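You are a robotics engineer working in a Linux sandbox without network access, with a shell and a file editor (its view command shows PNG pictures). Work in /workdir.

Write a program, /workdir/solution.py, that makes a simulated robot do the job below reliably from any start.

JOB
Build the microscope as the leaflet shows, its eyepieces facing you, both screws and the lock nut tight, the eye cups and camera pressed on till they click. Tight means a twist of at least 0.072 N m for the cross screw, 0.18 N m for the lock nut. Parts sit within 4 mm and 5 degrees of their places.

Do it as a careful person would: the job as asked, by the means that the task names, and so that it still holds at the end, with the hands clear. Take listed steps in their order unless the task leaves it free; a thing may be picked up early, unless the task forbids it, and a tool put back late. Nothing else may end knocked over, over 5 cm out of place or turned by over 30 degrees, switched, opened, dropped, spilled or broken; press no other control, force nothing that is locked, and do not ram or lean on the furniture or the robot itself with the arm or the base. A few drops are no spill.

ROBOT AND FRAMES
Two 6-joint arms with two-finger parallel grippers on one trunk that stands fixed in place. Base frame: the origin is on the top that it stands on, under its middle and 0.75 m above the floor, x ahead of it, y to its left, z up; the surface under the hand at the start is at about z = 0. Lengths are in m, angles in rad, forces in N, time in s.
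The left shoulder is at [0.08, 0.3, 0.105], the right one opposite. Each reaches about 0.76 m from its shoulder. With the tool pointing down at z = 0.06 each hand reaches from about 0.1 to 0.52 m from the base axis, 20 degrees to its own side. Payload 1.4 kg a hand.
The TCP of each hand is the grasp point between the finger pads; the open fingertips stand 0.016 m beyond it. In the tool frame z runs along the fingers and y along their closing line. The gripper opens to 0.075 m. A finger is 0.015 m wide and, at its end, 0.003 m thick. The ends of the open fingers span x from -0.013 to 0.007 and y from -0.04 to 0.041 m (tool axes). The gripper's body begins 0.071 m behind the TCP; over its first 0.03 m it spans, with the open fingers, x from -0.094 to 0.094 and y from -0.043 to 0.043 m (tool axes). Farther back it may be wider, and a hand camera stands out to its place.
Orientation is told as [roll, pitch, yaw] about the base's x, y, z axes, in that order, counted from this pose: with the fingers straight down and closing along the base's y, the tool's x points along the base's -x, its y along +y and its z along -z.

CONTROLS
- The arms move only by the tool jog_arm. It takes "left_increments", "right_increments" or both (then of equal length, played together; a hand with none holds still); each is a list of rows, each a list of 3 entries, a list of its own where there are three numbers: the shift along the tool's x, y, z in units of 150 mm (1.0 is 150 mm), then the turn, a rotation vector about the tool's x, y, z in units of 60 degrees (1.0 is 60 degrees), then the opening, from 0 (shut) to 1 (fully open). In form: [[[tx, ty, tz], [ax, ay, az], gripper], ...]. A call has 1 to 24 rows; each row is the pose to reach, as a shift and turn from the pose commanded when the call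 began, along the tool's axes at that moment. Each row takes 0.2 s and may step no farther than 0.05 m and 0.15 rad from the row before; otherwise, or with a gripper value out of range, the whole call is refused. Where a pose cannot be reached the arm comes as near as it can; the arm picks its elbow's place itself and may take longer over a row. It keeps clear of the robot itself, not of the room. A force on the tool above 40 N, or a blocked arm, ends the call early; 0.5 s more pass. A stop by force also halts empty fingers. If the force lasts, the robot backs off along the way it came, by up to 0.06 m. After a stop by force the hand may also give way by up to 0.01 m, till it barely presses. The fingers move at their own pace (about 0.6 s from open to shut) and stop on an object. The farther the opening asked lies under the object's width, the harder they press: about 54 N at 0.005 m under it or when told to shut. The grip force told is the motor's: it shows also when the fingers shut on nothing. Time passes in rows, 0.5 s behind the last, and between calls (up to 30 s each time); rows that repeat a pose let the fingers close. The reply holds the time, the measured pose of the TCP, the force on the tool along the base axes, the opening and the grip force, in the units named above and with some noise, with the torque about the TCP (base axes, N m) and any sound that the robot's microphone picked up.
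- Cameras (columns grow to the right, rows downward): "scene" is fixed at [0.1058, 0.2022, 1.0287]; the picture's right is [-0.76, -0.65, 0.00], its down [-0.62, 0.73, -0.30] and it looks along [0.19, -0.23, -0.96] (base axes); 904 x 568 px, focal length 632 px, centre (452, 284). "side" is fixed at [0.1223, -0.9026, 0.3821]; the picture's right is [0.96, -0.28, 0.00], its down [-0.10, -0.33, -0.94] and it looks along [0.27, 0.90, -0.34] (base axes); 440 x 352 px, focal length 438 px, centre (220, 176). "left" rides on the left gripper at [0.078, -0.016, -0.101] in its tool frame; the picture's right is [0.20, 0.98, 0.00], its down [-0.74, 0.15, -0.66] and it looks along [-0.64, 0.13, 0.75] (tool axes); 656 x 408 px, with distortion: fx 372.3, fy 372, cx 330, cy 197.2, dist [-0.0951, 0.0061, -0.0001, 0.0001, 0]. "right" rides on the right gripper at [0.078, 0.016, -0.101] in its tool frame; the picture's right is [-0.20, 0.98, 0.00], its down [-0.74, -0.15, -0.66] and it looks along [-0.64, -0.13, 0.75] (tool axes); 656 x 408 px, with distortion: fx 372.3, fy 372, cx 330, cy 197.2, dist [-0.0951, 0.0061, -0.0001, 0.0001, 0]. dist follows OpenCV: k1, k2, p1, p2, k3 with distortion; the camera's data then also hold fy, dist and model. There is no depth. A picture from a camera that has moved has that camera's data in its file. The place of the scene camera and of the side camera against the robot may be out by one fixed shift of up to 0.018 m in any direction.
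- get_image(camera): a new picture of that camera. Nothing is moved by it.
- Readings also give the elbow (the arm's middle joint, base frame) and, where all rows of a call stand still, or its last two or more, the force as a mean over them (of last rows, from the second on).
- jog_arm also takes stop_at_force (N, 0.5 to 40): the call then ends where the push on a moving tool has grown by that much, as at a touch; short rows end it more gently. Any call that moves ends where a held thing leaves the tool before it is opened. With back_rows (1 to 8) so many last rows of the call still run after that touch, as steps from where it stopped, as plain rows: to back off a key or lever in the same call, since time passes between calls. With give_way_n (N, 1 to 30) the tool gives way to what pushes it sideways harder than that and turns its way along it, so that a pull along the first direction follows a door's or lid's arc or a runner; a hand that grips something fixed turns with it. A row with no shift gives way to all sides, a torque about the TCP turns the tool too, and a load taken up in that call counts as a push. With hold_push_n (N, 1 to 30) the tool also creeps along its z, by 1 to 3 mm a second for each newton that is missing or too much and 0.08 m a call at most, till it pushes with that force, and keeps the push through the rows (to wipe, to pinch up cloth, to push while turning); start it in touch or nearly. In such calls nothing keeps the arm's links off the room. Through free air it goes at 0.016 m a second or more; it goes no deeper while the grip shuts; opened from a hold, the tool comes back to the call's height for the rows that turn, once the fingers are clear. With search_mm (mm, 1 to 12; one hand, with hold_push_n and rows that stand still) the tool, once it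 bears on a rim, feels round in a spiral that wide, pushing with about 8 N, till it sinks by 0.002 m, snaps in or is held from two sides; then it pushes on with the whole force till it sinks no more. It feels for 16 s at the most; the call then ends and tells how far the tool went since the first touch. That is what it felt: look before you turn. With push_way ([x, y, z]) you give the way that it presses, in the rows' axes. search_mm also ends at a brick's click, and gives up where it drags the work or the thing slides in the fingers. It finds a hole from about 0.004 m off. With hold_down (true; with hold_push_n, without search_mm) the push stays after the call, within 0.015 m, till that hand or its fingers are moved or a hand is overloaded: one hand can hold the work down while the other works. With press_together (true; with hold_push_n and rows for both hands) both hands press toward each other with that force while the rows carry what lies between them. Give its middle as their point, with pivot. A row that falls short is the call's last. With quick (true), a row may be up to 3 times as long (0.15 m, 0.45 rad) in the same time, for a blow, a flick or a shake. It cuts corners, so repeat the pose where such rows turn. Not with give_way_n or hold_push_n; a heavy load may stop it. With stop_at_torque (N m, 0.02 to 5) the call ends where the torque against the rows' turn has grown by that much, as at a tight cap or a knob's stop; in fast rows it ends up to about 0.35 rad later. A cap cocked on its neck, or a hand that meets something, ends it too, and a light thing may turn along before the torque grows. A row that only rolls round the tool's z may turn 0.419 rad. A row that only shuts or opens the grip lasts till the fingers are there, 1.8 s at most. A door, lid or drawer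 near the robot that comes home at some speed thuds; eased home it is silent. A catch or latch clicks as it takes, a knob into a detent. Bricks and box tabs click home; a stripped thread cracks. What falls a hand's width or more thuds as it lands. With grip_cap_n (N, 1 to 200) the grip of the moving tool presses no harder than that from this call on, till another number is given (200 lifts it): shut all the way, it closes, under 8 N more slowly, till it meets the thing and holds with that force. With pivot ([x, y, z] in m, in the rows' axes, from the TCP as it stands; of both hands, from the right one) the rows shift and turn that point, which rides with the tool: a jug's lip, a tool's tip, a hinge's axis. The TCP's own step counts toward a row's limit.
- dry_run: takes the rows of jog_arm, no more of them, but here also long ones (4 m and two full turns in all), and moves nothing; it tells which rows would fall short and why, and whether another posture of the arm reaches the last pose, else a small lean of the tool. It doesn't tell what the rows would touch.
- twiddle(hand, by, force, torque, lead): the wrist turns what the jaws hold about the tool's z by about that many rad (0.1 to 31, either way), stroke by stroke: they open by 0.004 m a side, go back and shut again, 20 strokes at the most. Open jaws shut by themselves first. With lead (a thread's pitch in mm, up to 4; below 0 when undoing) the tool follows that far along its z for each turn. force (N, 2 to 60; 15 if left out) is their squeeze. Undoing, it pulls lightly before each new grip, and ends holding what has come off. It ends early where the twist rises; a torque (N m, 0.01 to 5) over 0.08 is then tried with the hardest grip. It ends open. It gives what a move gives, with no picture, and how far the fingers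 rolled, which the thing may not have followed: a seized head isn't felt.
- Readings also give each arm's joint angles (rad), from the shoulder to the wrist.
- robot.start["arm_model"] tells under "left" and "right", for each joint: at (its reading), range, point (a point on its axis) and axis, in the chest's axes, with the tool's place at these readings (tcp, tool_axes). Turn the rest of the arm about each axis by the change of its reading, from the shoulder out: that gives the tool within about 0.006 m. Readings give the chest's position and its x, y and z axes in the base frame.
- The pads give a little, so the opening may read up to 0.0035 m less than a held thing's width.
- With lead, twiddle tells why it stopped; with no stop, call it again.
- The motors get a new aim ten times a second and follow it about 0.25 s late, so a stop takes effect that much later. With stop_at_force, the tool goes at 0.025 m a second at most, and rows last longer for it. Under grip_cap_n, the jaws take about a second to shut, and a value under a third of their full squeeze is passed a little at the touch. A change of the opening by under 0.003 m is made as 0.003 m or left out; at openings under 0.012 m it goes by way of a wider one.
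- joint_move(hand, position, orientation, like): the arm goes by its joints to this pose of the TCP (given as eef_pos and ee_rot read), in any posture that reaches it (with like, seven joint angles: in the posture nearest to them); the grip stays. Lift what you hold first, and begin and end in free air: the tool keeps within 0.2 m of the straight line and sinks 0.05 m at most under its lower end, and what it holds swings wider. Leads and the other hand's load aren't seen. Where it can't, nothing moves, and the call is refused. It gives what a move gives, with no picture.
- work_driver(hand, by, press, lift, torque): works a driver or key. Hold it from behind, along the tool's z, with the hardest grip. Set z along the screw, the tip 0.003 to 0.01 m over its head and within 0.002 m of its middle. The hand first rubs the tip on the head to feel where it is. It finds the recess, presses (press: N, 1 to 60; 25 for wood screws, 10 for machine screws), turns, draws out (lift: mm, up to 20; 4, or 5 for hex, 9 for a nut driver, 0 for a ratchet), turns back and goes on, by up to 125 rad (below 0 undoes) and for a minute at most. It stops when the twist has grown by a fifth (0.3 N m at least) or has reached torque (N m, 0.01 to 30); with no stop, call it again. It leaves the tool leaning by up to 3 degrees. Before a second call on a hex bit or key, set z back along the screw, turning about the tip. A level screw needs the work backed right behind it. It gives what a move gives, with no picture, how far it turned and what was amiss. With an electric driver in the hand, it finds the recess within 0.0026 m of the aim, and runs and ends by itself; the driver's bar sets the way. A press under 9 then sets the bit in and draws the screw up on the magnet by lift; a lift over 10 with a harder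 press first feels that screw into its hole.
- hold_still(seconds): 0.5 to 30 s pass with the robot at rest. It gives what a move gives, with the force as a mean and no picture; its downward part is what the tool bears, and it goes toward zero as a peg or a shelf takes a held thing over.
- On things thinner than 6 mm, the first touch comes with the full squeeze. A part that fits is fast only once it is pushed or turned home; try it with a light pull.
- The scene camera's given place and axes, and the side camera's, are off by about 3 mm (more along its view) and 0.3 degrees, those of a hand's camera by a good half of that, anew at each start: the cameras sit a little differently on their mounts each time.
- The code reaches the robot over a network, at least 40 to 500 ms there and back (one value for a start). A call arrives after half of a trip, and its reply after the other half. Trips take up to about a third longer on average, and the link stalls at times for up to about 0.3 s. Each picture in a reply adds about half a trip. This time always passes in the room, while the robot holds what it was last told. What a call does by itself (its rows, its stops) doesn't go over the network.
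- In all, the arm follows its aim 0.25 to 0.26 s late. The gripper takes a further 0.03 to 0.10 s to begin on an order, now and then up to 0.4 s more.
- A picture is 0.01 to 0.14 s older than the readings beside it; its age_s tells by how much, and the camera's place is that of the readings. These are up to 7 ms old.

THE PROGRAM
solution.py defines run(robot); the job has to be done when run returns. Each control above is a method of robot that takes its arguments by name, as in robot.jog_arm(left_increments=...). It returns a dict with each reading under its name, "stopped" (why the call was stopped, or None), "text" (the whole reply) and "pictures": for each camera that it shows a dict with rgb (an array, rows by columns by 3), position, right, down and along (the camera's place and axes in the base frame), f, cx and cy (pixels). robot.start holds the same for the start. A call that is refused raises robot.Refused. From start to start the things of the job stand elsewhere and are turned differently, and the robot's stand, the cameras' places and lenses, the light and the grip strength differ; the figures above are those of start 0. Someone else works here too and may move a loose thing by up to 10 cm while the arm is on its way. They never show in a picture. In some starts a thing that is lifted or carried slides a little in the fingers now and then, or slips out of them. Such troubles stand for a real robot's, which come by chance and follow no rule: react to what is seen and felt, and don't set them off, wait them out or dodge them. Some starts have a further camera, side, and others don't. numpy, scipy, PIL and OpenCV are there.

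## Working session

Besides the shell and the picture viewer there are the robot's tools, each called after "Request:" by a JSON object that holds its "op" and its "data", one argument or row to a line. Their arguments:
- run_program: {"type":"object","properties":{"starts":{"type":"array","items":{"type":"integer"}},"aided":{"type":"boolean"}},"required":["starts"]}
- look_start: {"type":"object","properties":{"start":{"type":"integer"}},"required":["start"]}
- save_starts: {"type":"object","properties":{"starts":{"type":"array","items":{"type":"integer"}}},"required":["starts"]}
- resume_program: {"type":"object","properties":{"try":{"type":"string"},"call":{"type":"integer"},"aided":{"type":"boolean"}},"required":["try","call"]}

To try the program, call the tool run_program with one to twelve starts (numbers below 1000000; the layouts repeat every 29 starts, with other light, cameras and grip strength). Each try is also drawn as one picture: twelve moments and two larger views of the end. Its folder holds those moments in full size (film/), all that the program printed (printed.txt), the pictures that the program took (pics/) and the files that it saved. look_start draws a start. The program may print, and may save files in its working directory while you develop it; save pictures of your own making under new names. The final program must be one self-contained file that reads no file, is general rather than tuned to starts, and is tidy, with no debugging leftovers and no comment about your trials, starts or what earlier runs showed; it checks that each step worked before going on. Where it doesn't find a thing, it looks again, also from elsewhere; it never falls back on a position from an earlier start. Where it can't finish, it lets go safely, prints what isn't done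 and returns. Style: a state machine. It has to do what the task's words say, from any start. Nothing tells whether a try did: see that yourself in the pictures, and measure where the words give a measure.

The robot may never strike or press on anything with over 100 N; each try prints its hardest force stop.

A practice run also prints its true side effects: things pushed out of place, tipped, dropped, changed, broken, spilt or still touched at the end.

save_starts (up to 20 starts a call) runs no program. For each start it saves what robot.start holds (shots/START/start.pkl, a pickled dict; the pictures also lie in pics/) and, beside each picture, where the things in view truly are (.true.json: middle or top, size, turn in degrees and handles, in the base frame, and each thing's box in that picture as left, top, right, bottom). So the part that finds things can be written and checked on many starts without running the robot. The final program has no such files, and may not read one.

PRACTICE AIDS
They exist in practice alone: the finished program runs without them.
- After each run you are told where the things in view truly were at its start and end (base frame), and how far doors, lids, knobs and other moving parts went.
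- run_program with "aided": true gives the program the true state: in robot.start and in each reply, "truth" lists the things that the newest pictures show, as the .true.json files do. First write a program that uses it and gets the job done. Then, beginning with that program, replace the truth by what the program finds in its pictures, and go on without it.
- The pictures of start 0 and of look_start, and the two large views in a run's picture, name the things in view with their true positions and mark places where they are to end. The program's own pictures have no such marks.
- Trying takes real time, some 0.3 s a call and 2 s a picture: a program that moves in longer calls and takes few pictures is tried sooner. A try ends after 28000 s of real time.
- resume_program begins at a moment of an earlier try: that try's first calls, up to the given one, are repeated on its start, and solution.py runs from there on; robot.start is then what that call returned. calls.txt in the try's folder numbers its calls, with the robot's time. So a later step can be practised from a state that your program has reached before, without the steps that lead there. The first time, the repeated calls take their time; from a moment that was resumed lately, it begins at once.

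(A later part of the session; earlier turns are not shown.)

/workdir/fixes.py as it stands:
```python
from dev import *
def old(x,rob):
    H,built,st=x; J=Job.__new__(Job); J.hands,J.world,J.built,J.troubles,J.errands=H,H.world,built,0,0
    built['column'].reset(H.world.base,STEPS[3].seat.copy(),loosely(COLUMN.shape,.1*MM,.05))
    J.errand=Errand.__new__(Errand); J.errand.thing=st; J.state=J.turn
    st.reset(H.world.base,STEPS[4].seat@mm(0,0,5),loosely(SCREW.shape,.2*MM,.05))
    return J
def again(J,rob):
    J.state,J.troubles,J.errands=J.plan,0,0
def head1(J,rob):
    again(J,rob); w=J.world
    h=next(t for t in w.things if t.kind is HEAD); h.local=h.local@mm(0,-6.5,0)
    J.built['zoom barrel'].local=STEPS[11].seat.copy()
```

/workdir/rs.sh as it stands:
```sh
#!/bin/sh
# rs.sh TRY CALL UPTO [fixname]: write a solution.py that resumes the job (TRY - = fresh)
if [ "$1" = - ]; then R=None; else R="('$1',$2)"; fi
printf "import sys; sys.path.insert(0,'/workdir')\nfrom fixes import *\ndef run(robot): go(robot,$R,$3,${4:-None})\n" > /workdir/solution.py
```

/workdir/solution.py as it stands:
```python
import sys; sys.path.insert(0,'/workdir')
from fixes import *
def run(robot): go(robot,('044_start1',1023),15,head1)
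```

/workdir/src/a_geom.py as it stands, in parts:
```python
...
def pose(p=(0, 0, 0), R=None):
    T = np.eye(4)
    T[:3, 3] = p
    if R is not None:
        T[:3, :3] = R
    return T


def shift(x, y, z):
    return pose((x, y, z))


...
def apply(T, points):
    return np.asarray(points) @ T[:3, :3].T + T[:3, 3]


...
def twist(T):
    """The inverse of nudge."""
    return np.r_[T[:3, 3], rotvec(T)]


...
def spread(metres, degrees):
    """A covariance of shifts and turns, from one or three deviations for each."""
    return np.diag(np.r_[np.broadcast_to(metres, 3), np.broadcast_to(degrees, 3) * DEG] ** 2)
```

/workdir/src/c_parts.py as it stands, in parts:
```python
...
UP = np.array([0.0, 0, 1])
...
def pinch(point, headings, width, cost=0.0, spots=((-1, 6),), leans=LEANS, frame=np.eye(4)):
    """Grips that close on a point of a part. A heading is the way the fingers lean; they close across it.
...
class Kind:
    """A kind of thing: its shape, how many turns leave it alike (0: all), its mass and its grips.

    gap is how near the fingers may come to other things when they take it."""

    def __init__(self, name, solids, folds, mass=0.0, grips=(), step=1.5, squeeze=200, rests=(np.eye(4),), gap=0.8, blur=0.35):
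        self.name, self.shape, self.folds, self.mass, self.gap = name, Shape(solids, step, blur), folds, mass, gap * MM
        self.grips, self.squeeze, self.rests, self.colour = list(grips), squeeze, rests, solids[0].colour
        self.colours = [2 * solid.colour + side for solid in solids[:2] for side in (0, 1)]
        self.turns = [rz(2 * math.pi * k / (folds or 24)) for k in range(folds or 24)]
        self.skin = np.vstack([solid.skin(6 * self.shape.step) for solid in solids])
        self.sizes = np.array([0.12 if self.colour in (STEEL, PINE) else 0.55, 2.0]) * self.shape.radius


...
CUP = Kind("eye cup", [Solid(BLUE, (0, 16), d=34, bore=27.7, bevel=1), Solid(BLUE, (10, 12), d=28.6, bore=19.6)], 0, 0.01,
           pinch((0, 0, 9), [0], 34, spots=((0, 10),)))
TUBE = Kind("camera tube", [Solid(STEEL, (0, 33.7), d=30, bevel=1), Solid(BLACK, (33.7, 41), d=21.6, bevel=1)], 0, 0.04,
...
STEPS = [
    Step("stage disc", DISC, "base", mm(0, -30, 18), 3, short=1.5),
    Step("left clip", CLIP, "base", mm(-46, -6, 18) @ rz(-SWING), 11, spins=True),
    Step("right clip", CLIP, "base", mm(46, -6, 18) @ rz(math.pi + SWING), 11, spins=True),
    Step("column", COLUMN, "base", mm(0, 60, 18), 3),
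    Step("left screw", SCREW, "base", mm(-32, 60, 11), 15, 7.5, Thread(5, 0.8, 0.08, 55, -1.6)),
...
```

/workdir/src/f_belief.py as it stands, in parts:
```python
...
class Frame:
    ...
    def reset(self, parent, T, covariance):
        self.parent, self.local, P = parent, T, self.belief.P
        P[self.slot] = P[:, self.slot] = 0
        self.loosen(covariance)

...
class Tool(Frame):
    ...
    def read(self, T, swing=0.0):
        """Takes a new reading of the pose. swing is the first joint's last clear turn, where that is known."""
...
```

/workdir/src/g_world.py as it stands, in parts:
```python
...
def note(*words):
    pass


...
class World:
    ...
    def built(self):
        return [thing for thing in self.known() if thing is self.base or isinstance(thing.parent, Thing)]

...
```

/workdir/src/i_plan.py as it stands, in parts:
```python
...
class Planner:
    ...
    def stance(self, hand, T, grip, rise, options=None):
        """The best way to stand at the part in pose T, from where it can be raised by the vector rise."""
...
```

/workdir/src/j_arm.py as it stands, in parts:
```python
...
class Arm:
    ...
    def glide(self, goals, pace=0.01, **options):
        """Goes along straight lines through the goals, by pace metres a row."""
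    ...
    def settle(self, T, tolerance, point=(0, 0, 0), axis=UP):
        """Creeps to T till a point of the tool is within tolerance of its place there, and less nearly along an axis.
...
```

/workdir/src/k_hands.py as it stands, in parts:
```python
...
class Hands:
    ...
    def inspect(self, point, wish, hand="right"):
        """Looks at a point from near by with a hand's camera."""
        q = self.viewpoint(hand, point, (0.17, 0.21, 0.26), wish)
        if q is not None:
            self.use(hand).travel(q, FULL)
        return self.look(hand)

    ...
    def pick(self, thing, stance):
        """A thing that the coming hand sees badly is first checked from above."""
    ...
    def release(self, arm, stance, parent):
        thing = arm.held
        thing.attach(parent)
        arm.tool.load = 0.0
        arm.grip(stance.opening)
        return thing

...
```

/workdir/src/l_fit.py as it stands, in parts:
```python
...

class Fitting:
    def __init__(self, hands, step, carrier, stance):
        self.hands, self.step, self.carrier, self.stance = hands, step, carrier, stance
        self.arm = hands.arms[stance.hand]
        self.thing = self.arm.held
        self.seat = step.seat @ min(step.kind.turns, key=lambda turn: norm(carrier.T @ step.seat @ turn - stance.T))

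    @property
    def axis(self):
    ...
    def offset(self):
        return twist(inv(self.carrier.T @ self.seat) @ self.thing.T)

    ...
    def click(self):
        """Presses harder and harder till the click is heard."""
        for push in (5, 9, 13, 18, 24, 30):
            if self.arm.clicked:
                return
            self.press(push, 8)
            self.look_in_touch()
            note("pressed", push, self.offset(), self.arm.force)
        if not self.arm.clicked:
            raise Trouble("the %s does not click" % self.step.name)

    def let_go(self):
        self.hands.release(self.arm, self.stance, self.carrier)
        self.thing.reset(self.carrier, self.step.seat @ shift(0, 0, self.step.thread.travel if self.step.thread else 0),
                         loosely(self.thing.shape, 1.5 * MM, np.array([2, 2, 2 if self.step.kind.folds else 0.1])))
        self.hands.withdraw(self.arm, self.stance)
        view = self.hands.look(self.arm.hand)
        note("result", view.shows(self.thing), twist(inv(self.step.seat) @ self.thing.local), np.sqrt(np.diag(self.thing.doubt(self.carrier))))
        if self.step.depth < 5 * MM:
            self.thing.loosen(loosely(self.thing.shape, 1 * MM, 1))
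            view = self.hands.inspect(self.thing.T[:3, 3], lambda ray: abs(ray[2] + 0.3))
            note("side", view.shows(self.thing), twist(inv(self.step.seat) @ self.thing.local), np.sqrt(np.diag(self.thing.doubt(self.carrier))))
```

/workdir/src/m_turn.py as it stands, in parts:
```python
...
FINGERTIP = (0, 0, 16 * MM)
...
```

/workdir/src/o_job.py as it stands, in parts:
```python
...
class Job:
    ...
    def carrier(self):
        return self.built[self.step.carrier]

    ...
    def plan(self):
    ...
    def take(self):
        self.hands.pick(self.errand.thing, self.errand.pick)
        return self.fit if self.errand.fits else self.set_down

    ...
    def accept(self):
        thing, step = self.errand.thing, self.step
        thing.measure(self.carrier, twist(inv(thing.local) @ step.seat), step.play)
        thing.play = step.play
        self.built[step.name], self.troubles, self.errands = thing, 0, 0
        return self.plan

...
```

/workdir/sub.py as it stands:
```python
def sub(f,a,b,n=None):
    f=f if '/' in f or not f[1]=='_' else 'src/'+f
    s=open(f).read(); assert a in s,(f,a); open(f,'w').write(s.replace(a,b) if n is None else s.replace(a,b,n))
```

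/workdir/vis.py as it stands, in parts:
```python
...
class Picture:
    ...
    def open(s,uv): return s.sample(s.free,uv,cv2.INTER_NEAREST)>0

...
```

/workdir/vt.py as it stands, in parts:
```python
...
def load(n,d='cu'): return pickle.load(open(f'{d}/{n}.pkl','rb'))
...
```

```bash
cd /workdir; cat src/m_turn.py src/f_belief.py; cat lg.sh; cat ov.py; ./lg.sh 47 170 | tail -40
```

```text
from l_fit import *
# ---------------------------------------------------------------------------------------------
# Running a screw or a nut down. The tool can't stand upright over either, so the leaning hand
# pinches the head and swings round the thread's axis, stroke by stroke. Its pads are the clutch.

FINGERTIP = (0, 0, 16 * MM)


class Swing:
    """A way to hold a head, and the angles round its axis between which the hand is free to go."""

    def __init__(self, hand, lean, flip):
        self.hand, self.lean, self.flip, self.first, self.last = hand, lean, flip, 0.0, 0.0

    @property
    def middle(self):
        return (self.first + self.last) / 2


class Turning:
    def __init__(self, hands, step, carrier, thing):
        self.hands, self.step, self.carrier, self.thing = hands, step, carrier, thing
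        self.head, self.thread = step.kind.shape.solids[-1], step.thread
        self.opening = 2 * self.head.outer[0] + 6 * MM
        self.swing = self.plan()
        self.arm = hands.arms[self.swing.hand]

    def goal(self, swing, angle, height):
        """The tool's pose, with the fingers' lowest corner on the axis, for a head that stands so high."""
        corner = self.head.T[2, 3] - self.head.height + max(height, 0) + self.thread.over
        return (self.carrier.T @ self.step.seat @ rz(angle) @ shift(0, 0, corner)
                @ ry(-swing.lean) @ DOWN @ rz(swing.flip) @ mm(6 if swing.flip else -7, 0, -16))

    def plan(self):
        """The swing that is longest, and easy on the joints."""
        planner, angles, options = Planner(self.hands.world, self.thing), np.arange(360, 0, -4) * DEG, []

        def free(swing, angle):
            poses = [self.goal(swing, angle, height) for height in (2 * MM, self.thread.travel + 8 * MM)]
            return (all(planner.strain(swing.hand, T) < math.inf for T in poses)
                    and planner.crowding(swing.hand, poses, self.opening + 7 * MM) < math.inf)

        for swing in [Swing(hand, lean * DEG, flip) for hand in HANDS for lean in (*LEANS[1:-1], 15, 54) for flip in (0, math.pi)]:
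            marks = [free(swing, angle) for angle in angles] * 2
            count, k = max(((marks[k:k + 30] + [False]).index(False), k) for k in range(len(angles)))
            swing.first, swing.last = angles[k], angles[k] - (count - 1) * 4 * DEG
            options.append((count * (1 if swing.hand == "right" else 0.7) - 3 * swing.lean, swing))
        swing = max(options, key=lambda option: option[0])[1]
        if swing.first - swing.last < 10 * DEG:
            raise Trouble("no hand has room to turn the %s" % self.step.name)
        return swing

    def approach(self, height):
        arm, swing, middle = self.hands.use(self.arm.hand), self.swing, self.swing.middle
        arm.travel(arm.joints_for(self.goal(swing, middle, height + HOVER)), self.opening)
        for level, tolerance in ((height + 9 * MM, 1 * MM), (max(height, 4 * MM), 0.6 * MM)):
            self.hands.look(arm.hand, self.thing)
            arm.glide([self.goal(swing, middle, level)], 3 * MM)
            arm.settle(self.goal(swing, middle, level), tolerance, FINGERTIP)
        arm.glide([self.goal(swing, angle, height) for angle in np.linspace(middle, swing.first, 6)], 0.012)

    def stroke(self, height, push=0.0, **options):
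        """Pinches the head, swings ahead, lets go and swings back. Tells whether it "turned", "stopped" or "missed"."""
        arm, swing = self.arm, self.swing
        angles = np.linspace(swing.first, swing.last, int((swing.first - swing.last) / 0.135) + 2)
        rows = [arm.command(shift(0, 0, -push * (angle < swing.first)) @ self.goal(swing, angle, height)) for angle in angles]
        lead, width = arm.lead, arm.grip(0, self.thread.squeeze, rows[1:], **options)
        stopped = arm.reply["stopped"]
        f, t, g, e = arm.force, arm.reply[arm.hand + "_wrist_torque"], arm.reply[arm.hand + "_grip_force"], twist(inv(self.goal(swing, swing.last, height)) @ arm.tool.T)
        reached = min(range(len(rows)), key=lambda k: norm(rows[k] - arm.aim))
        arm.grip(self.opening, then=rows[max(reached - 1, 0)::-1])
        error = apply(self.goal(swing, swing.first, height), FINGERTIP) - apply(arm.tool.T, FINGERTIP)
        arm.lead = np.clip(lead + np.r_[0.3 * error[:2], np.zeros(4)], -0.02, 0.02)
        note("  stroke", height * 1e3, width, g, f, np.array(t), e, error * 1e3, arm.force, reached)
        if abs(width - 2 * self.head.outer[0]) > 2.5 * MM or norm(error) > 4 * MM or stopped and "torque" not in stopped:
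            return "missed"
        return "stopped" if stopped else "turned"

    def leave(self, height):
        self.thing.reset(self.carrier, self.step.seat @ shift(0, 0, max(height, 0)), spread(np.array([0.1, 0.1, 0.7]) * MM, 0.1))
        self.arm.glide([self.goal(self.swing, self.swing.first, height + 7 * MM), self.goal(self.swing, self.swing.middle, height + HOVER)], 6 * MM)

    def run(self):
        """Turns till two strokes running meet the twist, then lets the pads slip on the head twice."""
        each = 1.1 * (self.swing.first - self.swing.last) / (2 * math.pi) * self.thread.pitch
        height = self.thread.travel
        for _ in range(8):
            self.approach(height)
            results = []
            while "missed" not in results and len(results) < 40 and height > -self.thread.travel:
                firm, push = results.count("stopped") > 1, 1.5 * MM * (height > self.thread.travel - 3 * each)
                results.append(self.stroke(height) if firm else self.stroke(height, push, stop_at_torque=self.thread.twist))
                height -= each * (results[-1] == "turned" and not firm)
                if results[-4:] == ["stopped", "stopped", "turned", "turned"]:
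                    return self.leave(0.0)
                if results[-2:] == ["stopped", "turned"] and not firm:
                    results = ["turned"] * len(results)
                elif results[-1] == "stopped":
                    height = min(height, 0.0)
            self.leave(height)
        raise Trouble("the %s does not get tight" % self.step.name)
from e_kin import *
# ---------------------------------------------------------------------------------------------
# What is believed: one Kalman filter over the errors of the arms, the cameras and the parts.


class Belief:
    def __init__(self):
        self.P, self.members = np.zeros((0, 0)), []

    def enter(self, member, covariance):
        n = len(self.P)
        self.P = np.pad(self.P, (0, 6))
        self.P[n:, n:] = covariance
        self.members.append(member)
        return slice(n, n + 6)

    def observe(self, J, H, b):
        """Takes in a measurement of J times the error, given as information H and b."""
        PJ = self.P @ J.T
        gain = np.linalg.inv(np.eye(len(H)) + H @ J @ PJ)
        error = PJ @ gain @ b
        self.P -= PJ @ gain @ H @ PJ.T
        self.P = (self.P + self.P.T) / 2
        for member in self.members:
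            member.correct(error[member.slot])


class Numbers:
    """Six uncertain numbers."""

    def __init__(self, belief, values, deviations):
        self.x = np.array(values, float)
        self.slot = belief.enter(self, np.diag(np.square(deviations)))

    def correct(self, error):
        self.x += error


class Frame:
    """An uncertain pose, fixed to a parent or (with none) to the table."""

    def __init__(self, belief, parent, T, covariance):
        self.belief, self.parent, self.local = belief, parent, T
        self.slot = belief.enter(self, covariance)

    def correct(self, error):
        self.local = self.local @ nudge(error)

    @property
    def T(self):
        return self.local if self.parent is None else self.parent.T @ self.local

    def sensitivity(self):
        """How the pose moves, in its own axes, with the filter's errors."""
        if self.parent is None:
            J = np.zeros((6, len(self.belief.P)))
        else:
            J = adjoint(inv(self.local)) @ self.parent.sensitivity()
        J[:, self.slot] += np.eye(6)
        return J

    def against(self, other):
        """The pose in the frame of other, and its sensitivity."""
        if other is None:
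            return self.T, self.sensitivity()
        T = inv(other.T) @ self.T
        return T, self.sensitivity() - adjoint(inv(T)) @ other.sensitivity()

    def doubt(self, other=None):
        J = self.against(other)[1]
        return J @ self.belief.P @ J.T

    def attach(self, parent):
        self.local, J = self.against(parent)
        self.parent, P = parent, self.belief.P
        P[self.slot] = J @ P
        P[:, self.slot] = P @ J.T

    def loosen(self, covariance):
        self.belief.P[self.slot, self.slot] += covariance

    def reset(self, parent, T, covariance):
        self.parent, self.local, P = parent, T, self.belief.P
        P[self.slot] = P[:, self.slot] = 0
        self.loosen(covariance)

    def measure(self, other, error, covariance, axes=np.eye(6)):
        """Takes in that the pose against other is off by error, along these of its own axes."""
        H = np.linalg.inv(covariance)
        self.belief.observe(axes @ self.against(other)[1], H, H @ error)


class Tool(Frame):
    """Where a hand truly is. Its own pose is the part of the error that changes with the posture."""

    PLAY = 0.12 * DEG

    def __init__(self, belief, hand, q):
        self.hand, self.q, self.width, self.load, self.slack = hand, q, 75 * MM, 0.0, 0.0
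        self.root = Frame(belief, None, pose(ROOT[hand]), spread(4 * MM, 0.7))
        self.offsets = Numbers(belief, np.zeros(6), np.array([0.7, 0.7, 0.7, 2, 2, 2.5]) * DEG)
        self.give = Numbers(belief, np.array([0, 0.03, 0.02, 0.4, 0.55, 0.6]) * DEG,
                            np.array([0.01, 0.04, 0.06, 0.25, 0.3, 0.3]) * DEG)
        super().__init__(belief, None, np.eye(4), self.wobble())
        self.camera = Frame(belief, self, MOUNT[hand], spread(1.5 * MM, 0.25))

    def wobble(self, degrees=(0.05, 0.04, 0.04, 0.08, 0.09, 0.08), metres=0.2 * MM):
        J = joint_motions(self.hand, self.q) * degrees * DEG
        return J @ J.T + spread(metres, 0.0)

    def torques(self, q):
        """What the weights turn the joints with."""
        torques = np.zeros(6)
        _, upper, fore, wrist, palm, tool = links(self.hand, q)
        masses = ((1.47, upper, (0, 0, 0.13), 2), (0.98, fore, (0, 0, 0.13), 3), (0.47, wrist, (0, 0, 0.04), 4),
                  (0.4, palm, (0, 0, 0), 5), (0.7, tool, (-0.035, 0, -0.087), 6), (self.load, tool, (0, 0, 0), 6))
        places = np.array([T[:3, 3] for T in (upper, upper, fore, wrist, palm, palm)])
        axes = np.array([(0, 0, 1), upper[:3, 1], fore[:3, 1], wrist[:3, 1], -palm[:3, 0], palm[:3, 2]])
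        for mass, T, centre, n in masses:
            lever = apply(T, centre) - places[:n]
            torques[:n] += 9.81 * mass * (lever[:, 0] * axes[:n, 1] - lever[:, 1] * axes[:n, 0])
        return torques

    def sag(self, q):
        """How far the links lie off their motors, by weight and by the play in the gears."""
        torques = self.torques(q)
        return self.give.x * torques + self.PLAY * np.tanh(torques / 0.1) + (self.slack, 0, 0, 0, 0, 0)

    def true_joints(self, q):
        return q + self.offsets.x + self.sag(q)

    def at(self, q):
        return self.root.T @ pose(-ROOT[self.hand]) @ forward(self.hand, self.true_joints(q)) @ self.local

    def frames(self, q):
        """About where the links are at these readings."""
        place = self.root.local @ pose(-ROOT[self.hand])
        return [place @ T for T in links(self.hand, q + self.offsets.x + self.droop)]

    def balls(self, q, opening):
        frames = self.frames(q)
        return np.vstack([moved(frames[5], hand_balls(self.hand, opening)), arm_balls(frames)])

    def rough_joints(self, T):
        """About the readings at which the hand has this pose, or None."""
        q = inverse(self.hand, pose(ROOT[self.hand]) @ inv(self.root.local) @ T)
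        return None if q is None else q - self.offsets.x - self.droop

    def joints_for(self, T):
        q = self.rough_joints(T @ inv(self.local))
        return None if q is None else q + self.droop - self.sag(q)

    @property
    def droop(self):
        return self.give.x * (0, 4, 4, 0.5, 0, 0) + self.PLAY * np.array([0, 1, 1, 1, 0, 0])

    @property
    def T(self):
        return self.at(self.q)

    def sensitivity(self):
        J = adjoint(inv(self.T) @ self.root.T) @ self.root.sensitivity()
        J[:, self.offsets.slot] = joint_motions(self.hand, self.true_joints(self.q))
        J[:, self.give.slot] = J[:, self.offsets.slot] * self.torques(self.q)
        J[:, self.slot] = np.eye(6)
        return J

    def read(self, T, swing=0.0):
        """Takes a new reading of the pose. swing is the first joint's last clear turn, where that is known."""
        q = inverse(self.hand, T)
        if q is None:
            return
        swing = swing or q[0] - self.q[0]
        kept, P = math.exp(-norm(q - self.q) / 0.5), self.belief.P
        self.q, self.local = q, nudge(kept * twist(self.local))
        slack, self.slack = self.slack, float(np.clip(self.slack - swing, -self.PLAY, self.PLAY))
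        P[self.slot] *= kept
        P[:, self.slot] *= kept
        self.loosen((1 - kept ** 2) * self.wobble() + self.wobble(np.eye(6)[0] * 0.2 * abs(slack - self.slack) / DEG, 0))
#!/bin/sh
# lg.sh RUN [width] [start] [from call]: the log without look lines, strokes thinned
grep -v -e '  look' -e '   patch' -e '   review' -e 'next=take' -e 'next=set_down' -e '   leaflet' /workdir/runs/$(printf %03d $1)_start${3:-*}/log.txt | awk -v f=${4:-0} '($1+0>=f || $1+0==0) && (!/  stroke/ || n++%15==0)' | sed 's/; the commanded pose is now the measured one//; s/== checkpoint/==/' | cut -c1-${2:-200}
# ov.py RUN n1 n2 ... [-r raw] [-b before] [-c x,y,w,h] [-s scale] [-k kindname]: tile overlays
from dev import *
from vt import tile,gam
a=sys.argv[1:]; c=None; s=1.0; kn=None
if '-c' in a: c=list(map(int,a[a.index('-c')+1].split(',')))
if '-s' in a: s=float(a[a.index('-s')+1])
if '-k' in a: kn=a[a.index('-k')+1]
ns=[x for i,x in enumerate(a[1:],1) if x.isdigit() and a[i-1] not in('-s',)]; ims=[]
for n in ns:
    w,d,name=replay(a[0],n); v=w.view(d,name)
    if '-b' not in a: w.follow(v); print(n,brief(v))
    back=inv(v.camera.T); vis=[t for t in w.known() if v.picture.may_show(apply(back@t.T,t.shape.centre),t.shape.radius)]
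    bodies=[(t.shape,back@t.T) for t in vis]; S=max(s,2)
    im=dv.draw(v.picture,bodies,S,ks=[] if '-r' in a else range(len(vis)),g=0.7)
    if kn:
        t=min((t for t in vis if kn in t.kind.name),key=lambda t:norm(apply(back@t.T,t.shape.centre))); uv=v.picture.project(apply(back@t.T,t.shape.centre)); W,H_=(c or [0,0,160,160])[2:]
        cc=[int(max(0,uv[0]-W/2)),int(max(0,uv[1]-H_/2)),W,H_]
    else: cc=c
    if cc: im=im[int(S*cc[1]):int(S*(cc[1]+cc[3])),int(S*cc[0]):int(S*(cc[0]+cc[2]))]
    im=cv2.resize(im,None,fx=s/S,fy=s/S,interpolation=cv2.INTER_AREA); cv2.putText(im,n,(3,14),0,.5,(255,255,255)); ims.append(im)
tile(ims,min(len(ims),max(1,1400//ims[0].shape[1])),'v/a.png')
1047 probe [-0.9 0.3 -2.1|0.5 0.1 0.5] [-4.4 1.6 4.4]
1048 seen [-0.5 0.2 -0.7|1.2 0.6 0.6] [-4.4 1.6 4.4]
1049 seen [-0.6 0.1 -0.8|1.3 0.7 0.7] [-4.4 1.6 4.4]
1056    held up [0.223 0.509 1.3]
1057 hover [1.2 -0.6 11.9|-0.0 0.3 0.4] [0.5 0.3 0.4|0.2 0.2 0.2] [-1 0.9 -6]
1058 probe [-1.0 1.0 -2.3|1.0 0.5 1.0] [-5.2 -1.1 5]
1059 seen [-0.6 0.6 -0.5|1.3 0.4 0.9] [-5.2 -1.1 5]
1060   nudged wooden block 0.61 0.8176 [-0.0 -1.8 -0.0|-0.0 -0.0 0.3]
1060   nudged eye cup 0.5267 0.7957 [1.8 0.8 -0.0|0.0 -0.0 0.0]
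1060   nudged eye cup 0 0.8038 [1.9 -1.2 -0.0|-0.0 -0.0 0.0]
1060 seen [-0.5 0.3 -0.4|1.5 0.4 1.2] [-5.2 -1.1 5]
1064   nudged camera tube 0.4858 0.6535 [1.2 0.9 -0.0|-0.0 -0.0 0.0]
1067 hover [0.2 -0.1 13.1|-0.3 0.1 0.1] [0.3 0.3 0.3|0.2 0.2 0.2] [-0.6 -0.9 -5.3]
1068 probe [-0.5 -1.3 -7.1|-0.5 0.2 -0.1] [1.5 -1 -0.4]
1069 seen [-1.3 -1.1 -7.2|-0.5 0.1 0.2] [1.5 -1 -0.4]
1071 home [-1.1 -0.3 0.6|0.0 -0.1 0.2] [-3 1.7 -0.1]
1075 result True [-1.1 -1.3 0.4|-0.2 0.4 -5.3] [0.3 0.3 0.4|0.2 0.2 0.2]
1075 == binocular head next=accept t=2151
1075 == left eyepiece next=plan t=2151
1075 errand left eyepiece eyepiece True r c0.4 l0 w28 h-118 z40 r c1.1 l0 w28 h-8 z40 b0.6 [0.314 -0.343]
1078   nudged camera tube 0.3887 0.7381 [-1.2 -0.8 0.0|0.0 -0.0 -0.0]
1083 grip eyepiece 0.0266 [-0.1 0.0 0.3|-0.4 -0.3 -0.0]
1084 == left eyepiece next=fit t=2166
1096 hover [0.3 0.0 22.7|-0.3 0.0 -0.2] [0.3 0.5 0.4|0.3 0.3 0.5] [-0.1 0.4 -2]
1097 probe [-0.5 -0.1 -7.1|-0.4 0.1 -0.2] [0.7 -0.5 3.1]
1098 seen [-0.4 0.4 -7.0|-0.4 -0.3 -0.1] [0.7 -0.5 3.1]
1100 home [-0.1 0.3 -0.7|-0.5 -0.4 0.1] [-1.4 -0.8 1.7]
1104 result True [-0.2 -0.6 -0.6|-1.1 0.7 0.0] [0.5 0.5 0.5|0.7 0.8 0.1]
1104 == left eyepiece next=accept t=2189
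1104 == right eyepiece next=plan t=2189
1104 errand right eyepiece eyepiece True r c0.5 l10 w28 h45^ z40 r c1.1 l10 w28 h-22 z40 b0.5 [0.305 -0.404]
1113 grip eyepiece 0.0266 [0.2 -0.1 0.1|0.1 0.5 -0.0]
1114 == right eyepiece next=fit t=2205
1127 hover [0.3 0.1 22.2|-0.3 0.3 -0.0] [0.6 0.4 0.5|0.3 0.3 0.5] [0.1 0.6 -1.3]
1128 probe [0.4 0.1 -6.5|-0.1 0.3 -0.1] [0.4 0.2 0.8]
1129 seen [-0.0 -0.3 -5.8|-0.1 -0.4 -0.0] [0.4 0.2 0.8]
1131 home [0.2 -0.1 -0.2|0.4 -1.5 -0.9] [-1.7 2.9 3.9]
1135 result True [-0.4 0.2 -0.5|0.2 -0.5 0.0] [0.5 0.5 0.5|0.7 0.7 0.1]
1135 == right eyepiece next=accept t=2233
1135 == left eye cup next=plan t=2233
```

```bash
cd /workdir
cat >> fixes.py <<'EOF'
def cupexp(J,rob):
    again(J,rob); J.plan(); e=J.errand; H=J.hands
    g0=Arm.grip
    def grip(arm,opening,cap=None,then=(),**o):
        if opening==0 and cap==200:
            for c in (2,4,6,9,14,22):
                w=g0(arm,0,c); g0(arm,0,c); note('cap',c,w,arm.tool.width,arm.reply[arm.hand+'_grip_force']); rob.get_image(camera=arm.hand)
            g0(arm,e.pick.opening); raise SystemError
        return g0(arm,opening,cap,then,**o)
    Arm.grip=grip
    J.take()
EOF
./rs.sh 047_start1 1135 17 cupexp
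```

```text
(no output)
```

Request:
{"op": "resume_program", "data": {
  "try": "047_start1",
  "call": 1135,
  "aided": true
}}

```text
start 1: the program ran to its end; ended at 2264 s after 26 calls; force stops 0; side effects: none; picture: runs/048_start1/film.png
truly, at the start (base frame, m): microscope base middle [0.361, -0.376, 0.015], turned -92.0 degrees; stage disc middle [0.166, -0.244, 0.004], turned 85.0 degrees; stage clip middle [0.087, -0.442, 0.009], turned -126.0 degrees; stage clip middle [0.15, -0.45, 0.009], turned 165.0 degrees; upright column middle [0.607, -0.025, 0.089], turned -122.0 degrees; long spacer middle [0.137, -0.125, 0.035], turned 121.0 degrees; ring lamp middle [0.422, -0.201, 0.01], turned 177.0 degrees; short spacer middle [0.478, -0.041, 0.01], turned 79.0 degrees; focus arm middle [0.253, -0.194, 0.025], turned -179.0 degrees; zoom barrel middle [0.471, -0.511, 0.051], turned 90.0 degrees; binocular head middle [0.546, -0.698, 0.031], turned 175.0 degrees; eyepiece middle [0.214, -0.631, 0.022], turned -93.0 degrees; eyepiece middle [0.41, -0.546, 0.022], turned -99.0 degrees; camera tube middle [0.3, -0.55, 0.021], turned 162.0 degrees; cross screw middle [0.517, -0.628, 0.004], turned 10.0 degrees; cross screw middle [0.31, -0.627, 0.004], turned 24.0 degrees
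truly, at the end (base frame, m): microscope base middle [0.361, -0.376, 0.015], turned -92.0 degrees; stage disc middle [0.331, -0.375, 0.022], turned 80.0 degrees; stage clip middle [0.35, -0.342, 0.027], turned -119.0 degrees; stage clip middle [0.348, -0.409, 0.027], turned 116.0 degrees; upright column middle [0.421, -0.379, 0.107], turned 88.0 degrees; long spacer middle [0.421, -0.379, 0.061], turned 88.0 degrees; ring lamp middle [0.362, -0.377, 0.106], turned -92.0 degrees; short spacer middle [0.421, -0.379, 0.126], turned 88.0 degrees; focus arm middle [0.369, -0.377, 0.161], turned -92.0 degrees; zoom barrel middle [0.331, -0.376, 0.159], turned 88.0 degrees; binocular head middle [0.34, -0.377, 0.239], turned -92.0 degrees; eyepiece middle [0.202, -0.246, 0.014], turned -162.0 degrees; eyepiece middle [0.188, -0.444, 0.014], turned 161.0 degrees; camera tube middle [0.3, -0.55, 0.021], turned 162.0 degrees; cross screw middle [0.422, -0.346, 0.02], turned 85.0 degrees; lock nut middle [0.421, -0.379, 0.194], turned -102.0 degrees
```

```bash
cd /workdir; ./lg.sh 48 170 | tail -30
```

```text
1135 errand left eye cup eye cup True r c0.5 l0 w34 h-112 z19 r c1.1 l0 w34 h-6 z19 b0.6 [0.287 -0.341]
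1138   nudged wooden block 0.5006 0.7107 [-1.1 -0.5 0.0|-0.0 0.0 -0.2]
1144 cap 2 0.0319 0.028 4.8
1147 cap 4 0.028 0.028 5.1
1150 cap 6 0.028 0.028 4.6
1153 cap 9 0.0269 0.0269 5.9
1156 cap 14 0.0249 0.0249 11
1159 cap 22 0.023 0.023 19.8
1161 Traceback (most recent call last):
  File "/workdir/dev.py", line 88, in go
    if fix: job=fix(job,rob) or job
                ~~~^^^^^^^^^
  File "/workdir/fixes.py", line 24, in cupexp
    J.take()
    ~~~~~~^^
  File "/workdir/src/o_job.py", line 53, in take
    self.hands.pick(self.errand.thing, self.errand.pick)
    ~~~~~~~~~~~~~~~^^^^^^^^^^^^^^^^^^^^^^^^^^^^^^^^^^^^^
  File "/workdir/src/k_hands.py", line 144, in pick
    width = arm.grip(0, thing.kind.squeeze)
  File "/workdir/fixes.py", line 21, in grip
    g0(arm,e.pick.opening); raise SystemError
                            ^^^^^^^^^^^^^^^^^
SystemError
```

View /workdir/runs/048_start1/film.png

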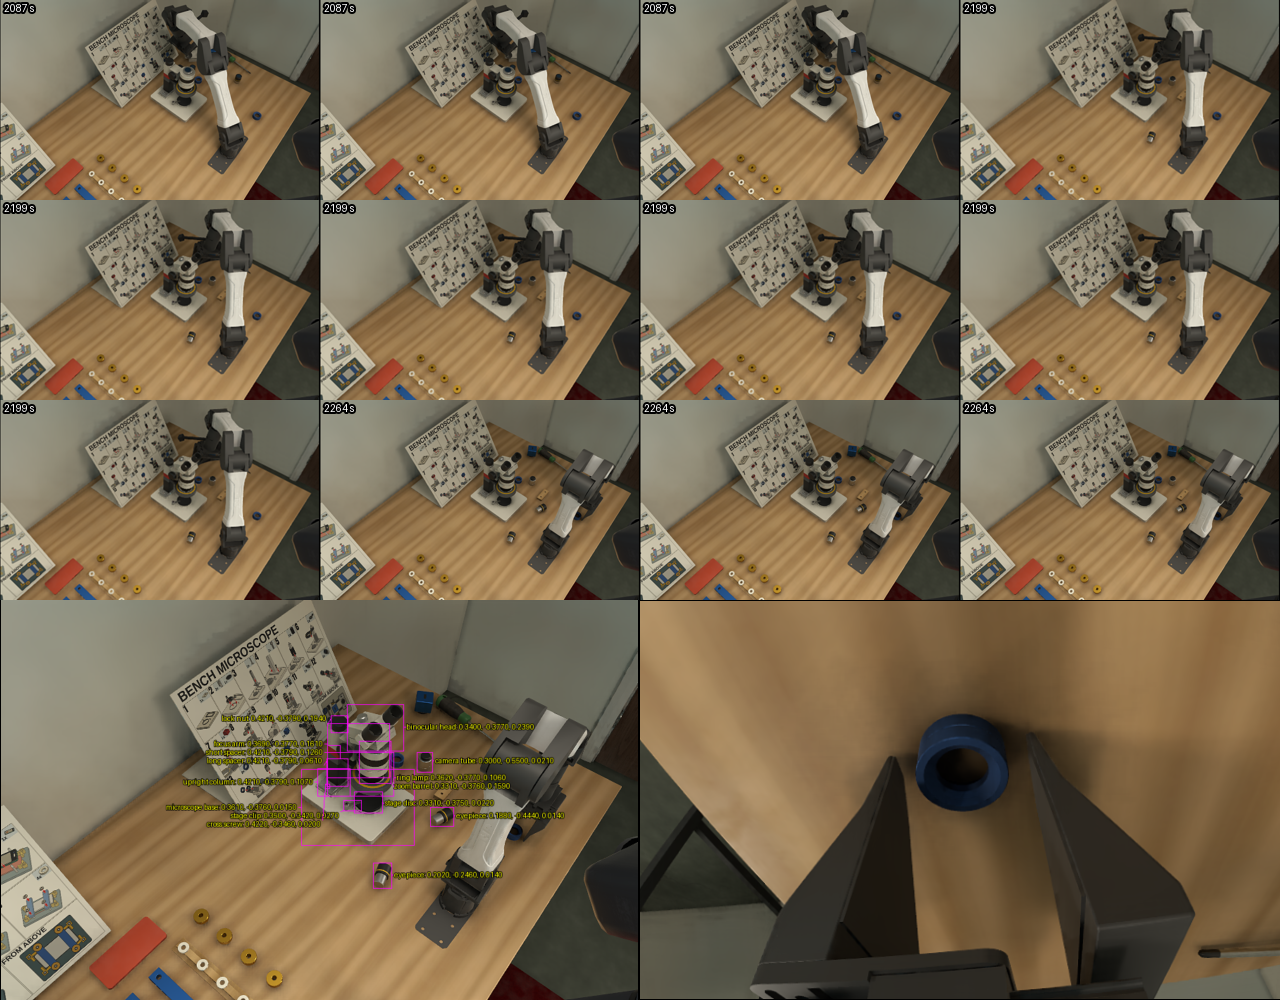

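```bash
cd /workdir; ls runs/048_start1/pics | tail -12; python3 -c "
import cv2,glob,numpy as np
fs=sorted(glob.glob('runs/048_start1/pics/*right.png'))[-7:]
ims=[cv2.resize((255*(cv2.imread(f)[60:260,220:440]/255)**0.6).astype('uint8'),None,fx=1.6,fy=1.6,interpolation=cv2.INTER_CUBIC) for f in fs]
ims.append(ims[0]*0)
cv2.imwrite('v/a.png',np.vstack([np.hstack(ims[:4]),np.hstack(ims[4:])]))"
```

```text
1227_right.json
1227_right.png
1230_right.json
1230_right.png
1233_right.json
1233_right.png
1236_right.json
1236_right.png
1239_right.json
1239_right.png
1242_right.json
1242_right.png
```

View /workdir/v/a.png

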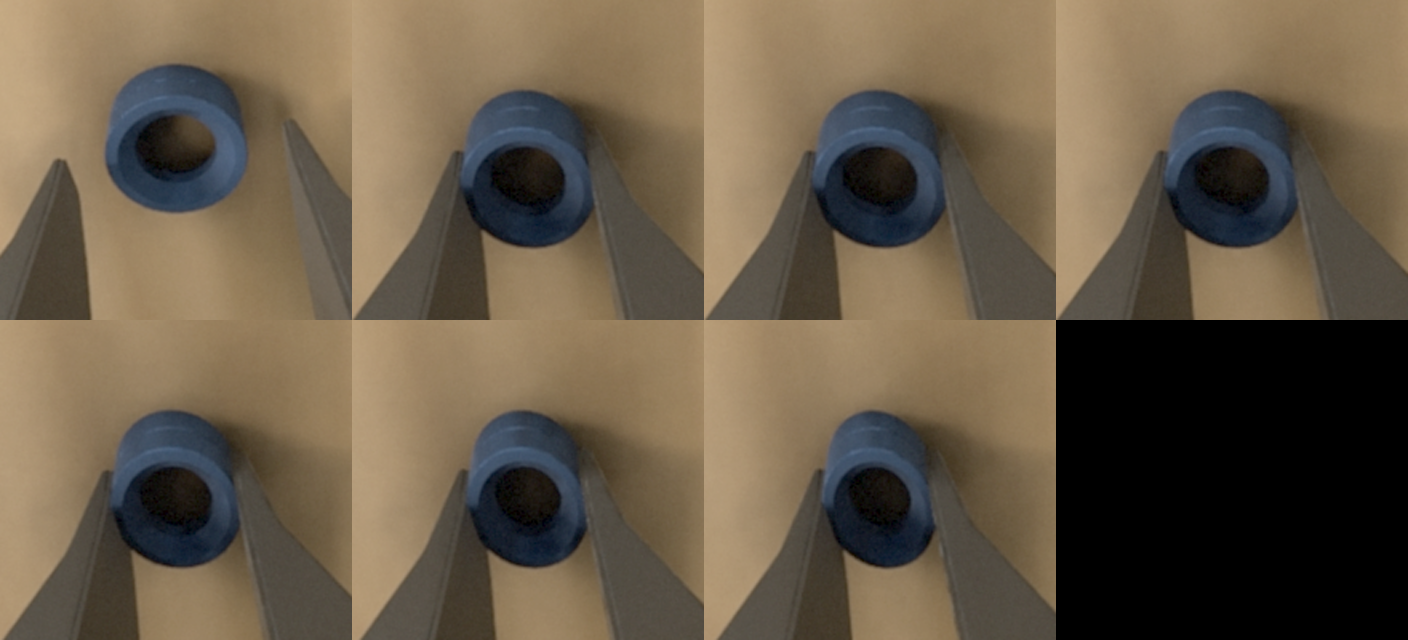

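```bash
cd /workdir; python3 - <<'EOF'
from sub import sub
sub('c_parts.py','''    gap is how near the fingers may come to other things when they take it."""

    def __init__(self, name, solids, folds, mass=0.0, grips=(), step=1.5, squeeze=200, rests=(np.eye(4),), gap=0.8, blur=0.35):''',
'''    gap is how near the fingers may come to other things when they take it. They shut on a soft part only by squash."""

    def __init__(self, name, solids, folds, mass=0.0, grips=(), step=1.5, squash=0.0, rests=(np.eye(4),), gap=0.8, blur=0.35):''')
sub('c_parts.py','self.grips, self.squeeze, self.rests, self.colour = list(grips), squeeze, rests,','self.grips, self.squash, self.rests, self.colour = list(grips), squash * MM, rests,')
sub('c_parts.py','pinch((0, 0, 9), [0], 34, spots=((0, 10),)))','pinch((0, 0, 9), [0], 34, spots=((0, 10),)), squash=2.7, blur=0.6)')
sub('k_hands.py','width = arm.grip(0, thing.kind.squeeze)','width = arm.grip(thing.kind.squash and stance.grip.width - thing.kind.squash, 200)')
sub('l_fit.py','''    def let_go(self):''','''    def set_fingertips(self):
        """Lets go of a soft part and sets the fingertips on its rim."""
        arm, rim = self.arm, self.thing.shape.high[2]
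        self.hands.release(arm, self.stance, self.carrier)
        place = self.carrier.T @ self.seat @ shift(0, 0, self.offset()[2] + rim)
        corners = apply(inv(place) @ arm.tool.T, TIP_CORNERS)
        weights = np.exp(-(corners[:, 2] - corners[:, 2].min()) / MM)
        tip = weights @ corners / weights.sum()
        start = arm.tool.T
        over, on = (place @ pose(UP * height - tip) @ inv(place) @ start for height in (5 * MM, 0.5 * MM))
        arm.glide([over], 4 * MM)
        arm.grip(self.stance.grip.width - 8 * MM)
        self.look(False)
        note("rim", self.offset())
        arm.settle(over, 0.7 * MM, FINGERTIP, self.axis)
        arm.glide([on], 2 * MM)

    def let_go(self):''')
sub('l_fit.py','''        self.hands.release(self.arm, self.stance, self.carrier)
        self.thing.reset(''','''        if self.arm.held:
            self.hands.release(self.arm, self.stance, self.carrier)
        self.thing.reset(''')
sub('l_fit.py','''        for push in (5, 9, 13, 18, 24, 30):''','''        if self.thing.kind.squash and not self.arm.clicked:
            self.set_fingertips()
        for push in (5, 9, 13, 18, 24, 30):''')
sub('l_fit.py','''class Fitting:''','''FINGERTIP, TIP_CORNERS = (0, 0, 16 * MM), np.array([(7, 0, 16), (-6, 0, 16)]) * MM


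class Fitting:''')
sub('m_turn.py','''FINGERTIP = (0, 0, 16 * MM)

''','')
EOF
sed -n 1,12p src/l_fit.py; sed -n 1,10p src/m_turn.py
cat >> fixes.py <<'EOF'
def kinds(J):
    pass
def relook(J,rob):
    J.accept(); again(J,rob); h=J.built['binocular head']; h.reset(J.built['zoom barrel'],STEPS[12].seat.copy(),spread(1*MM,np.array([.3,.3,4])))
    J.hands.look('right'); note('head',twist(inv(STEPS[12].seat)@h.local))
    J.hands.inspect(apply(h.T,h.shape.centre),lambda ray:ray[2]); note('head',twist(inv(STEPS[12].seat)@h.local))
    truthlog(rob)
def truthlog(rob):
    import k_hands
    l0=Hands.look
    def look(H,*a,**k):
        v=l0(H,*a,**k); s=[f"{t['name']} {t.get('middle')}" for t in rob.truth or [] if t['name'] in('eye cup','camera','camera tube','microscope camera') and t['middle'][2]>0.2]
        if s: note('   T',s)
        return v
    Hands.look=look
EOF
grep -n "KN *=" t6.py; sed -n '/def things_of/,/^def /p' t6.py | head; ./rs.sh 047_start1 1075 19 relook
```

```text
from k_hands import *
# ---------------------------------------------------------------------------------------------
# Fitting a held part into or over its seat.


FINGERTIP, TIP_CORNERS = (0, 0, 16 * MM), np.array([(7, 0, 16), (-6, 0, 16)]) * MM


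class Fitting:
    def __init__(self, hands, step, carrier, stance):
        self.hands, self.step, self.carrier, self.stance = hands, step, carrier, stance
        self.arm = hands.arms[stance.hand]
from l_fit import *
# ---------------------------------------------------------------------------------------------
# Running a screw or a nut down. The tool can't stand upright over either, so the leaning hand
# pinches the head and swings round the thread's axis, stroke by stroke. Its pads are the clutch.


class Swing:
    """A way to hold a head, and the angles round its axis between which the hand is free to go."""

    def __init__(self, hand, lean, flip):
5:KN={'microscope base':BASE,'stage disc':DISC,'stage clip':CLIP,'upright column':COLUMN,'long spacer':LONG,'ring lamp':LAMP,'short spacer':SHORT,'focus arm':FOCUS,'zoom barrel':BARREL,'binocular head':HEAD,'eyepiece':EYEPIECE,'camera tube':TUBE,'cross screw':SCREW,'lock nut':NUT,'eye cup':CUP,'camera':CAMERA}
def things_of(x): return x if isinstance(x,list) else x['things']
LEAF=Shape([Solid(WHITE,(0,320),box=(30,440),frame=mm(15,0,0)@ry(30*DEG))],30)
def world(s):
```

Request:
{"op": "resume_program", "data": {
  "try": "047_start1",
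  "call": 1075,
  "aided": true
}}

```text
start 1: the program ran to its end; ended at 2165 s after 6 calls; force stops 0; side effects: none; picture: runs/049_start1/film.png
truly, at the start (base frame, m): microscope base middle [0.361, -0.376, 0.015], turned -92.0 degrees; stage disc middle [0.166, -0.244, 0.004], turned 85.0 degrees; stage clip middle [0.087, -0.442, 0.009], turned -126.0 degrees; stage clip middle [0.15, -0.45, 0.009], turned 165.0 degrees; upright column middle [0.607, -0.025, 0.089], turned -122.0 degrees; long spacer middle [0.137, -0.125, 0.035], turned 121.0 degrees; ring lamp middle [0.422, -0.201, 0.01], turned 177.0 degrees; short spacer middle [0.478, -0.041, 0.01], turned 79.0 degrees; focus arm middle [0.253, -0.194, 0.025], turned -179.0 degrees; zoom barrel middle [0.471, -0.511, 0.051], turned 90.0 degrees; binocular head middle [0.546, -0.698, 0.031], turned 175.0 degrees; eyepiece middle [0.214, -0.631, 0.022], turned -93.0 degrees; eyepiece middle [0.41, -0.546, 0.022], turned -99.0 degrees; camera tube middle [0.3, -0.55, 0.021], turned 162.0 degrees; cross screw middle [0.517, -0.628, 0.004], turned 10.0 degrees; cross screw middle [0.31, -0.627, 0.004], turned 24.0 degrees
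truly, at the end (base frame, m): microscope base middle [0.361, -0.376, 0.015], turned -92.0 degrees; stage disc middle [0.331, -0.375, 0.022], turned 80.0 degrees; stage clip middle [0.35, -0.342, 0.027], turned -119.0 degrees; stage clip middle [0.348, -0.409, 0.027], turned 116.0 degrees; upright column middle [0.421, -0.379, 0.107], turned 88.0 degrees; long spacer middle [0.421, -0.379, 0.061], turned 88.0 degrees; ring lamp middle [0.362, -0.377, 0.106], turned -92.0 degrees; short spacer middle [0.421, -0.379, 0.126], turned 88.0 degrees; focus arm middle [0.369, -0.377, 0.161], turned -92.0 degrees; zoom barrel middle [0.331, -0.376, 0.159], turned 88.0 degrees; binocular head middle [0.23, -0.459, 0.043], turned 24.0 degrees; eyepiece middle [0.214, -0.631, 0.022], turned -93.0 degrees; eyepiece middle [0.41, -0.546, 0.022], turned -99.0 degrees; camera tube middle [0.325, -0.637, 0.021], turned -146.0 degrees; cross screw middle [0.422, -0.346, 0.02], turned 85.0 degrees; lock nut middle [0.421, -0.379, 0.194], turned -102.0 degrees
```

```bash
cd /workdir; ./lg.sh 49 170 | grep -v nudged | tail -70
```

```text
1076 head [0.0 0.0 0.0|0.0 0.0 0.0]
1078 head [0.0 0.0 0.0|0.0 0.0 0.0]
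1078 errand right eyepiece eyepiece True r c0.4 l10 w28 h-79 z40 r c1.2 l10 w28 h-19 z40 b0.6 [0.274 -0.425]
1081 Traceback (most recent call last):
  File "/workdir/dev.py", line 89, in go
    job.run()
    ~~~~~~~^^
  File "/workdir/src/o_job.py", line 26, in run
    self.state = self.state()
                 ~~~~~~~~~~^^
  File "/workdir/src/o_job.py", line 53, in take
    self.hands.pick(self.errand.thing, self.errand.pick)
    ~~~~~~~~~~~~~~~^^^^^^^^^^^^^^^^^^^^^^^^^^^^^^^^^^^^^
  File "/workdir/src/k_hands.py", line 134, in pick
    if seen(checked):
       ~~~~^^^^^^^^^
  File "/workdir/src/k_hands.py", line 124, in seen
    view = self.look(arm.hand, thing if checked else None)
  File "/workdir/fixes.py", line 36, in look
    v=l0(H,*a,**k); s=[f"{t['name']} {t.get('middle')}" for t in rob.truth or [] if t['name'] in('eye cup','camera','camera tube','microscope camera') and t['middle'][2]>
                                                                                                                                                           ~^^^^^^^^^^
KeyError: 'middle'
```

```bash
cd /workdir; python3 - <<'EOF'
import json,glob
seen={}
for f in glob.glob('shots/*/*.true.json')+glob.glob('shots/*/pics/*.true.json'):
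    d=json.load(open(f)); d=d if isinstance(d,list) else d['things']
    for t in d: seen.setdefault(t['name'],t)
for k,t in seen.items():
    if any(s in k for s in ('cup','camera','eyep')): print(t)
print(list(seen))
EOF
```

```text
{'name': 'eyepiece', 'centre': [0.484, -0.263, 0.022], 'size': [0.028, 0.028, 0.044], 'yaw': 35.0, 'tilt': 0, 'foot_top_z': [0.0, 0.044], 'box': [198, 192, 206, 207]}
{'name': 'camera tube', 'centre': [0.329, -0.602, 0.021], 'size': [0.03, 0.03, 0.041], 'yaw': 30.0, 'tilt': 0, 'foot_top_z': [0.0, 0.041], 'box': [289, 178, 297, 190]}
{'name': 'eye cup', 'centre': [0.165, -0.263, 0.008], 'size': [0.034, 0.032, 0.016], 'yaw': 173.0, 'tilt': 0, 'foot_top_z': [0.0, 0.016], 'box': [312, 194, 322, 202]}
['microscope base', 'stage disc', 'stage clip', 'upright column', 'long spacer', 'ring lamp', 'short spacer', 'focus arm', 'zoom barrel', 'binocular head', 'eyepiece', 'camera tube', 'cross screw', 'lock nut', 'eye cup']
```

```bash
cd /workdir; python3 - <<'EOF'
s=open('fixes.py').read()
s=s[:s.index('def cupexp')]+'''def truthlog(rob):
    l0=Hands.look
    def look(H,*a,**k):
        v=l0(H,*a,**k); s=[f"{t['name']} {t['centre']} {t['yaw']} {t['tilt']}" for t in rob.truth or [] if any(x in t['name'] for x in('cup','camera','head')) and t['centre'][2]>0.2]
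        if s: note('   T',s)
        return v
    Hands.look=look
def head2(J,rob):
    head1(J,rob); truthlog(rob)
'''
open('fixes.py','w').write(s)
EOF
./rs.sh 044_start1 1023 19 head2
```

```text
(no output)
```

Request:
{"op": "resume_program", "data": {
  "try": "044_start1",
  "call": 1023,
  "aided": true
}}

```text
start 1: the program ran to its end; ended at 2282 s after 143 calls; force stops 0; side effects: mi cup1 is still touched; picture: runs/050_start1/film.png
truly, at the start (base frame, m): microscope base middle [0.361, -0.376, 0.015], turned -92.0 degrees; stage disc middle [0.166, -0.244, 0.004], turned 85.0 degrees; stage clip middle [0.087, -0.442, 0.009], turned -126.0 degrees; stage clip middle [0.15, -0.45, 0.009], turned 165.0 degrees; upright column middle [0.607, -0.025, 0.089], turned -122.0 degrees; long spacer middle [0.137, -0.125, 0.035], turned 121.0 degrees; ring lamp middle [0.422, -0.201, 0.01], turned 177.0 degrees; short spacer middle [0.478, -0.041, 0.01], turned 79.0 degrees; focus arm middle [0.253, -0.194, 0.025], turned -179.0 degrees; zoom barrel middle [0.471, -0.511, 0.051], turned 90.0 degrees; binocular head middle [0.546, -0.698, 0.031], turned 175.0 degrees; eyepiece middle [0.214, -0.631, 0.022], turned -93.0 degrees; eyepiece middle [0.41, -0.546, 0.022], turned -99.0 degrees; camera tube middle [0.3, -0.55, 0.021], turned 162.0 degrees; cross screw middle [0.517, -0.628, 0.004], turned 10.0 degrees; cross screw middle [0.31, -0.627, 0.004], turned 24.0 degrees
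truly, at the end (base frame, m): microscope base middle [0.361, -0.376, 0.015], turned -92.0 degrees; stage disc middle [0.331, -0.375, 0.022], turned 80.0 degrees; stage clip middle [0.35, -0.342, 0.027], turned -119.0 degrees; stage clip middle [0.348, -0.409, 0.027], turned 116.0 degrees; upright column middle [0.421, -0.379, 0.107], turned 88.0 degrees; long spacer middle [0.421, -0.379, 0.061], turned 88.0 degrees; ring lamp middle [0.362, -0.377, 0.106], turned -92.0 degrees; short spacer middle [0.421, -0.379, 0.126], turned 88.0 degrees; focus arm middle [0.369, -0.377, 0.161], turned -92.0 degrees; zoom barrel middle [0.332, -0.376, 0.159], turned 86.0 degrees; binocular head middle [0.322, -0.374, 0.231], turned -100.0 degrees; eyepiece middle [0.293, -0.338, 0.253], turned -52.0 degrees; eyepiece middle [0.283, -0.399, 0.253], turned 85.0 degrees; camera tube middle [0.3, -0.55, 0.021], turned 162.0 degrees; cross screw middle [0.422, -0.346, 0.02], turned 85.0 degrees; lock nut middle [0.421, -0.379, 0.194], turned -102.0 degrees
```

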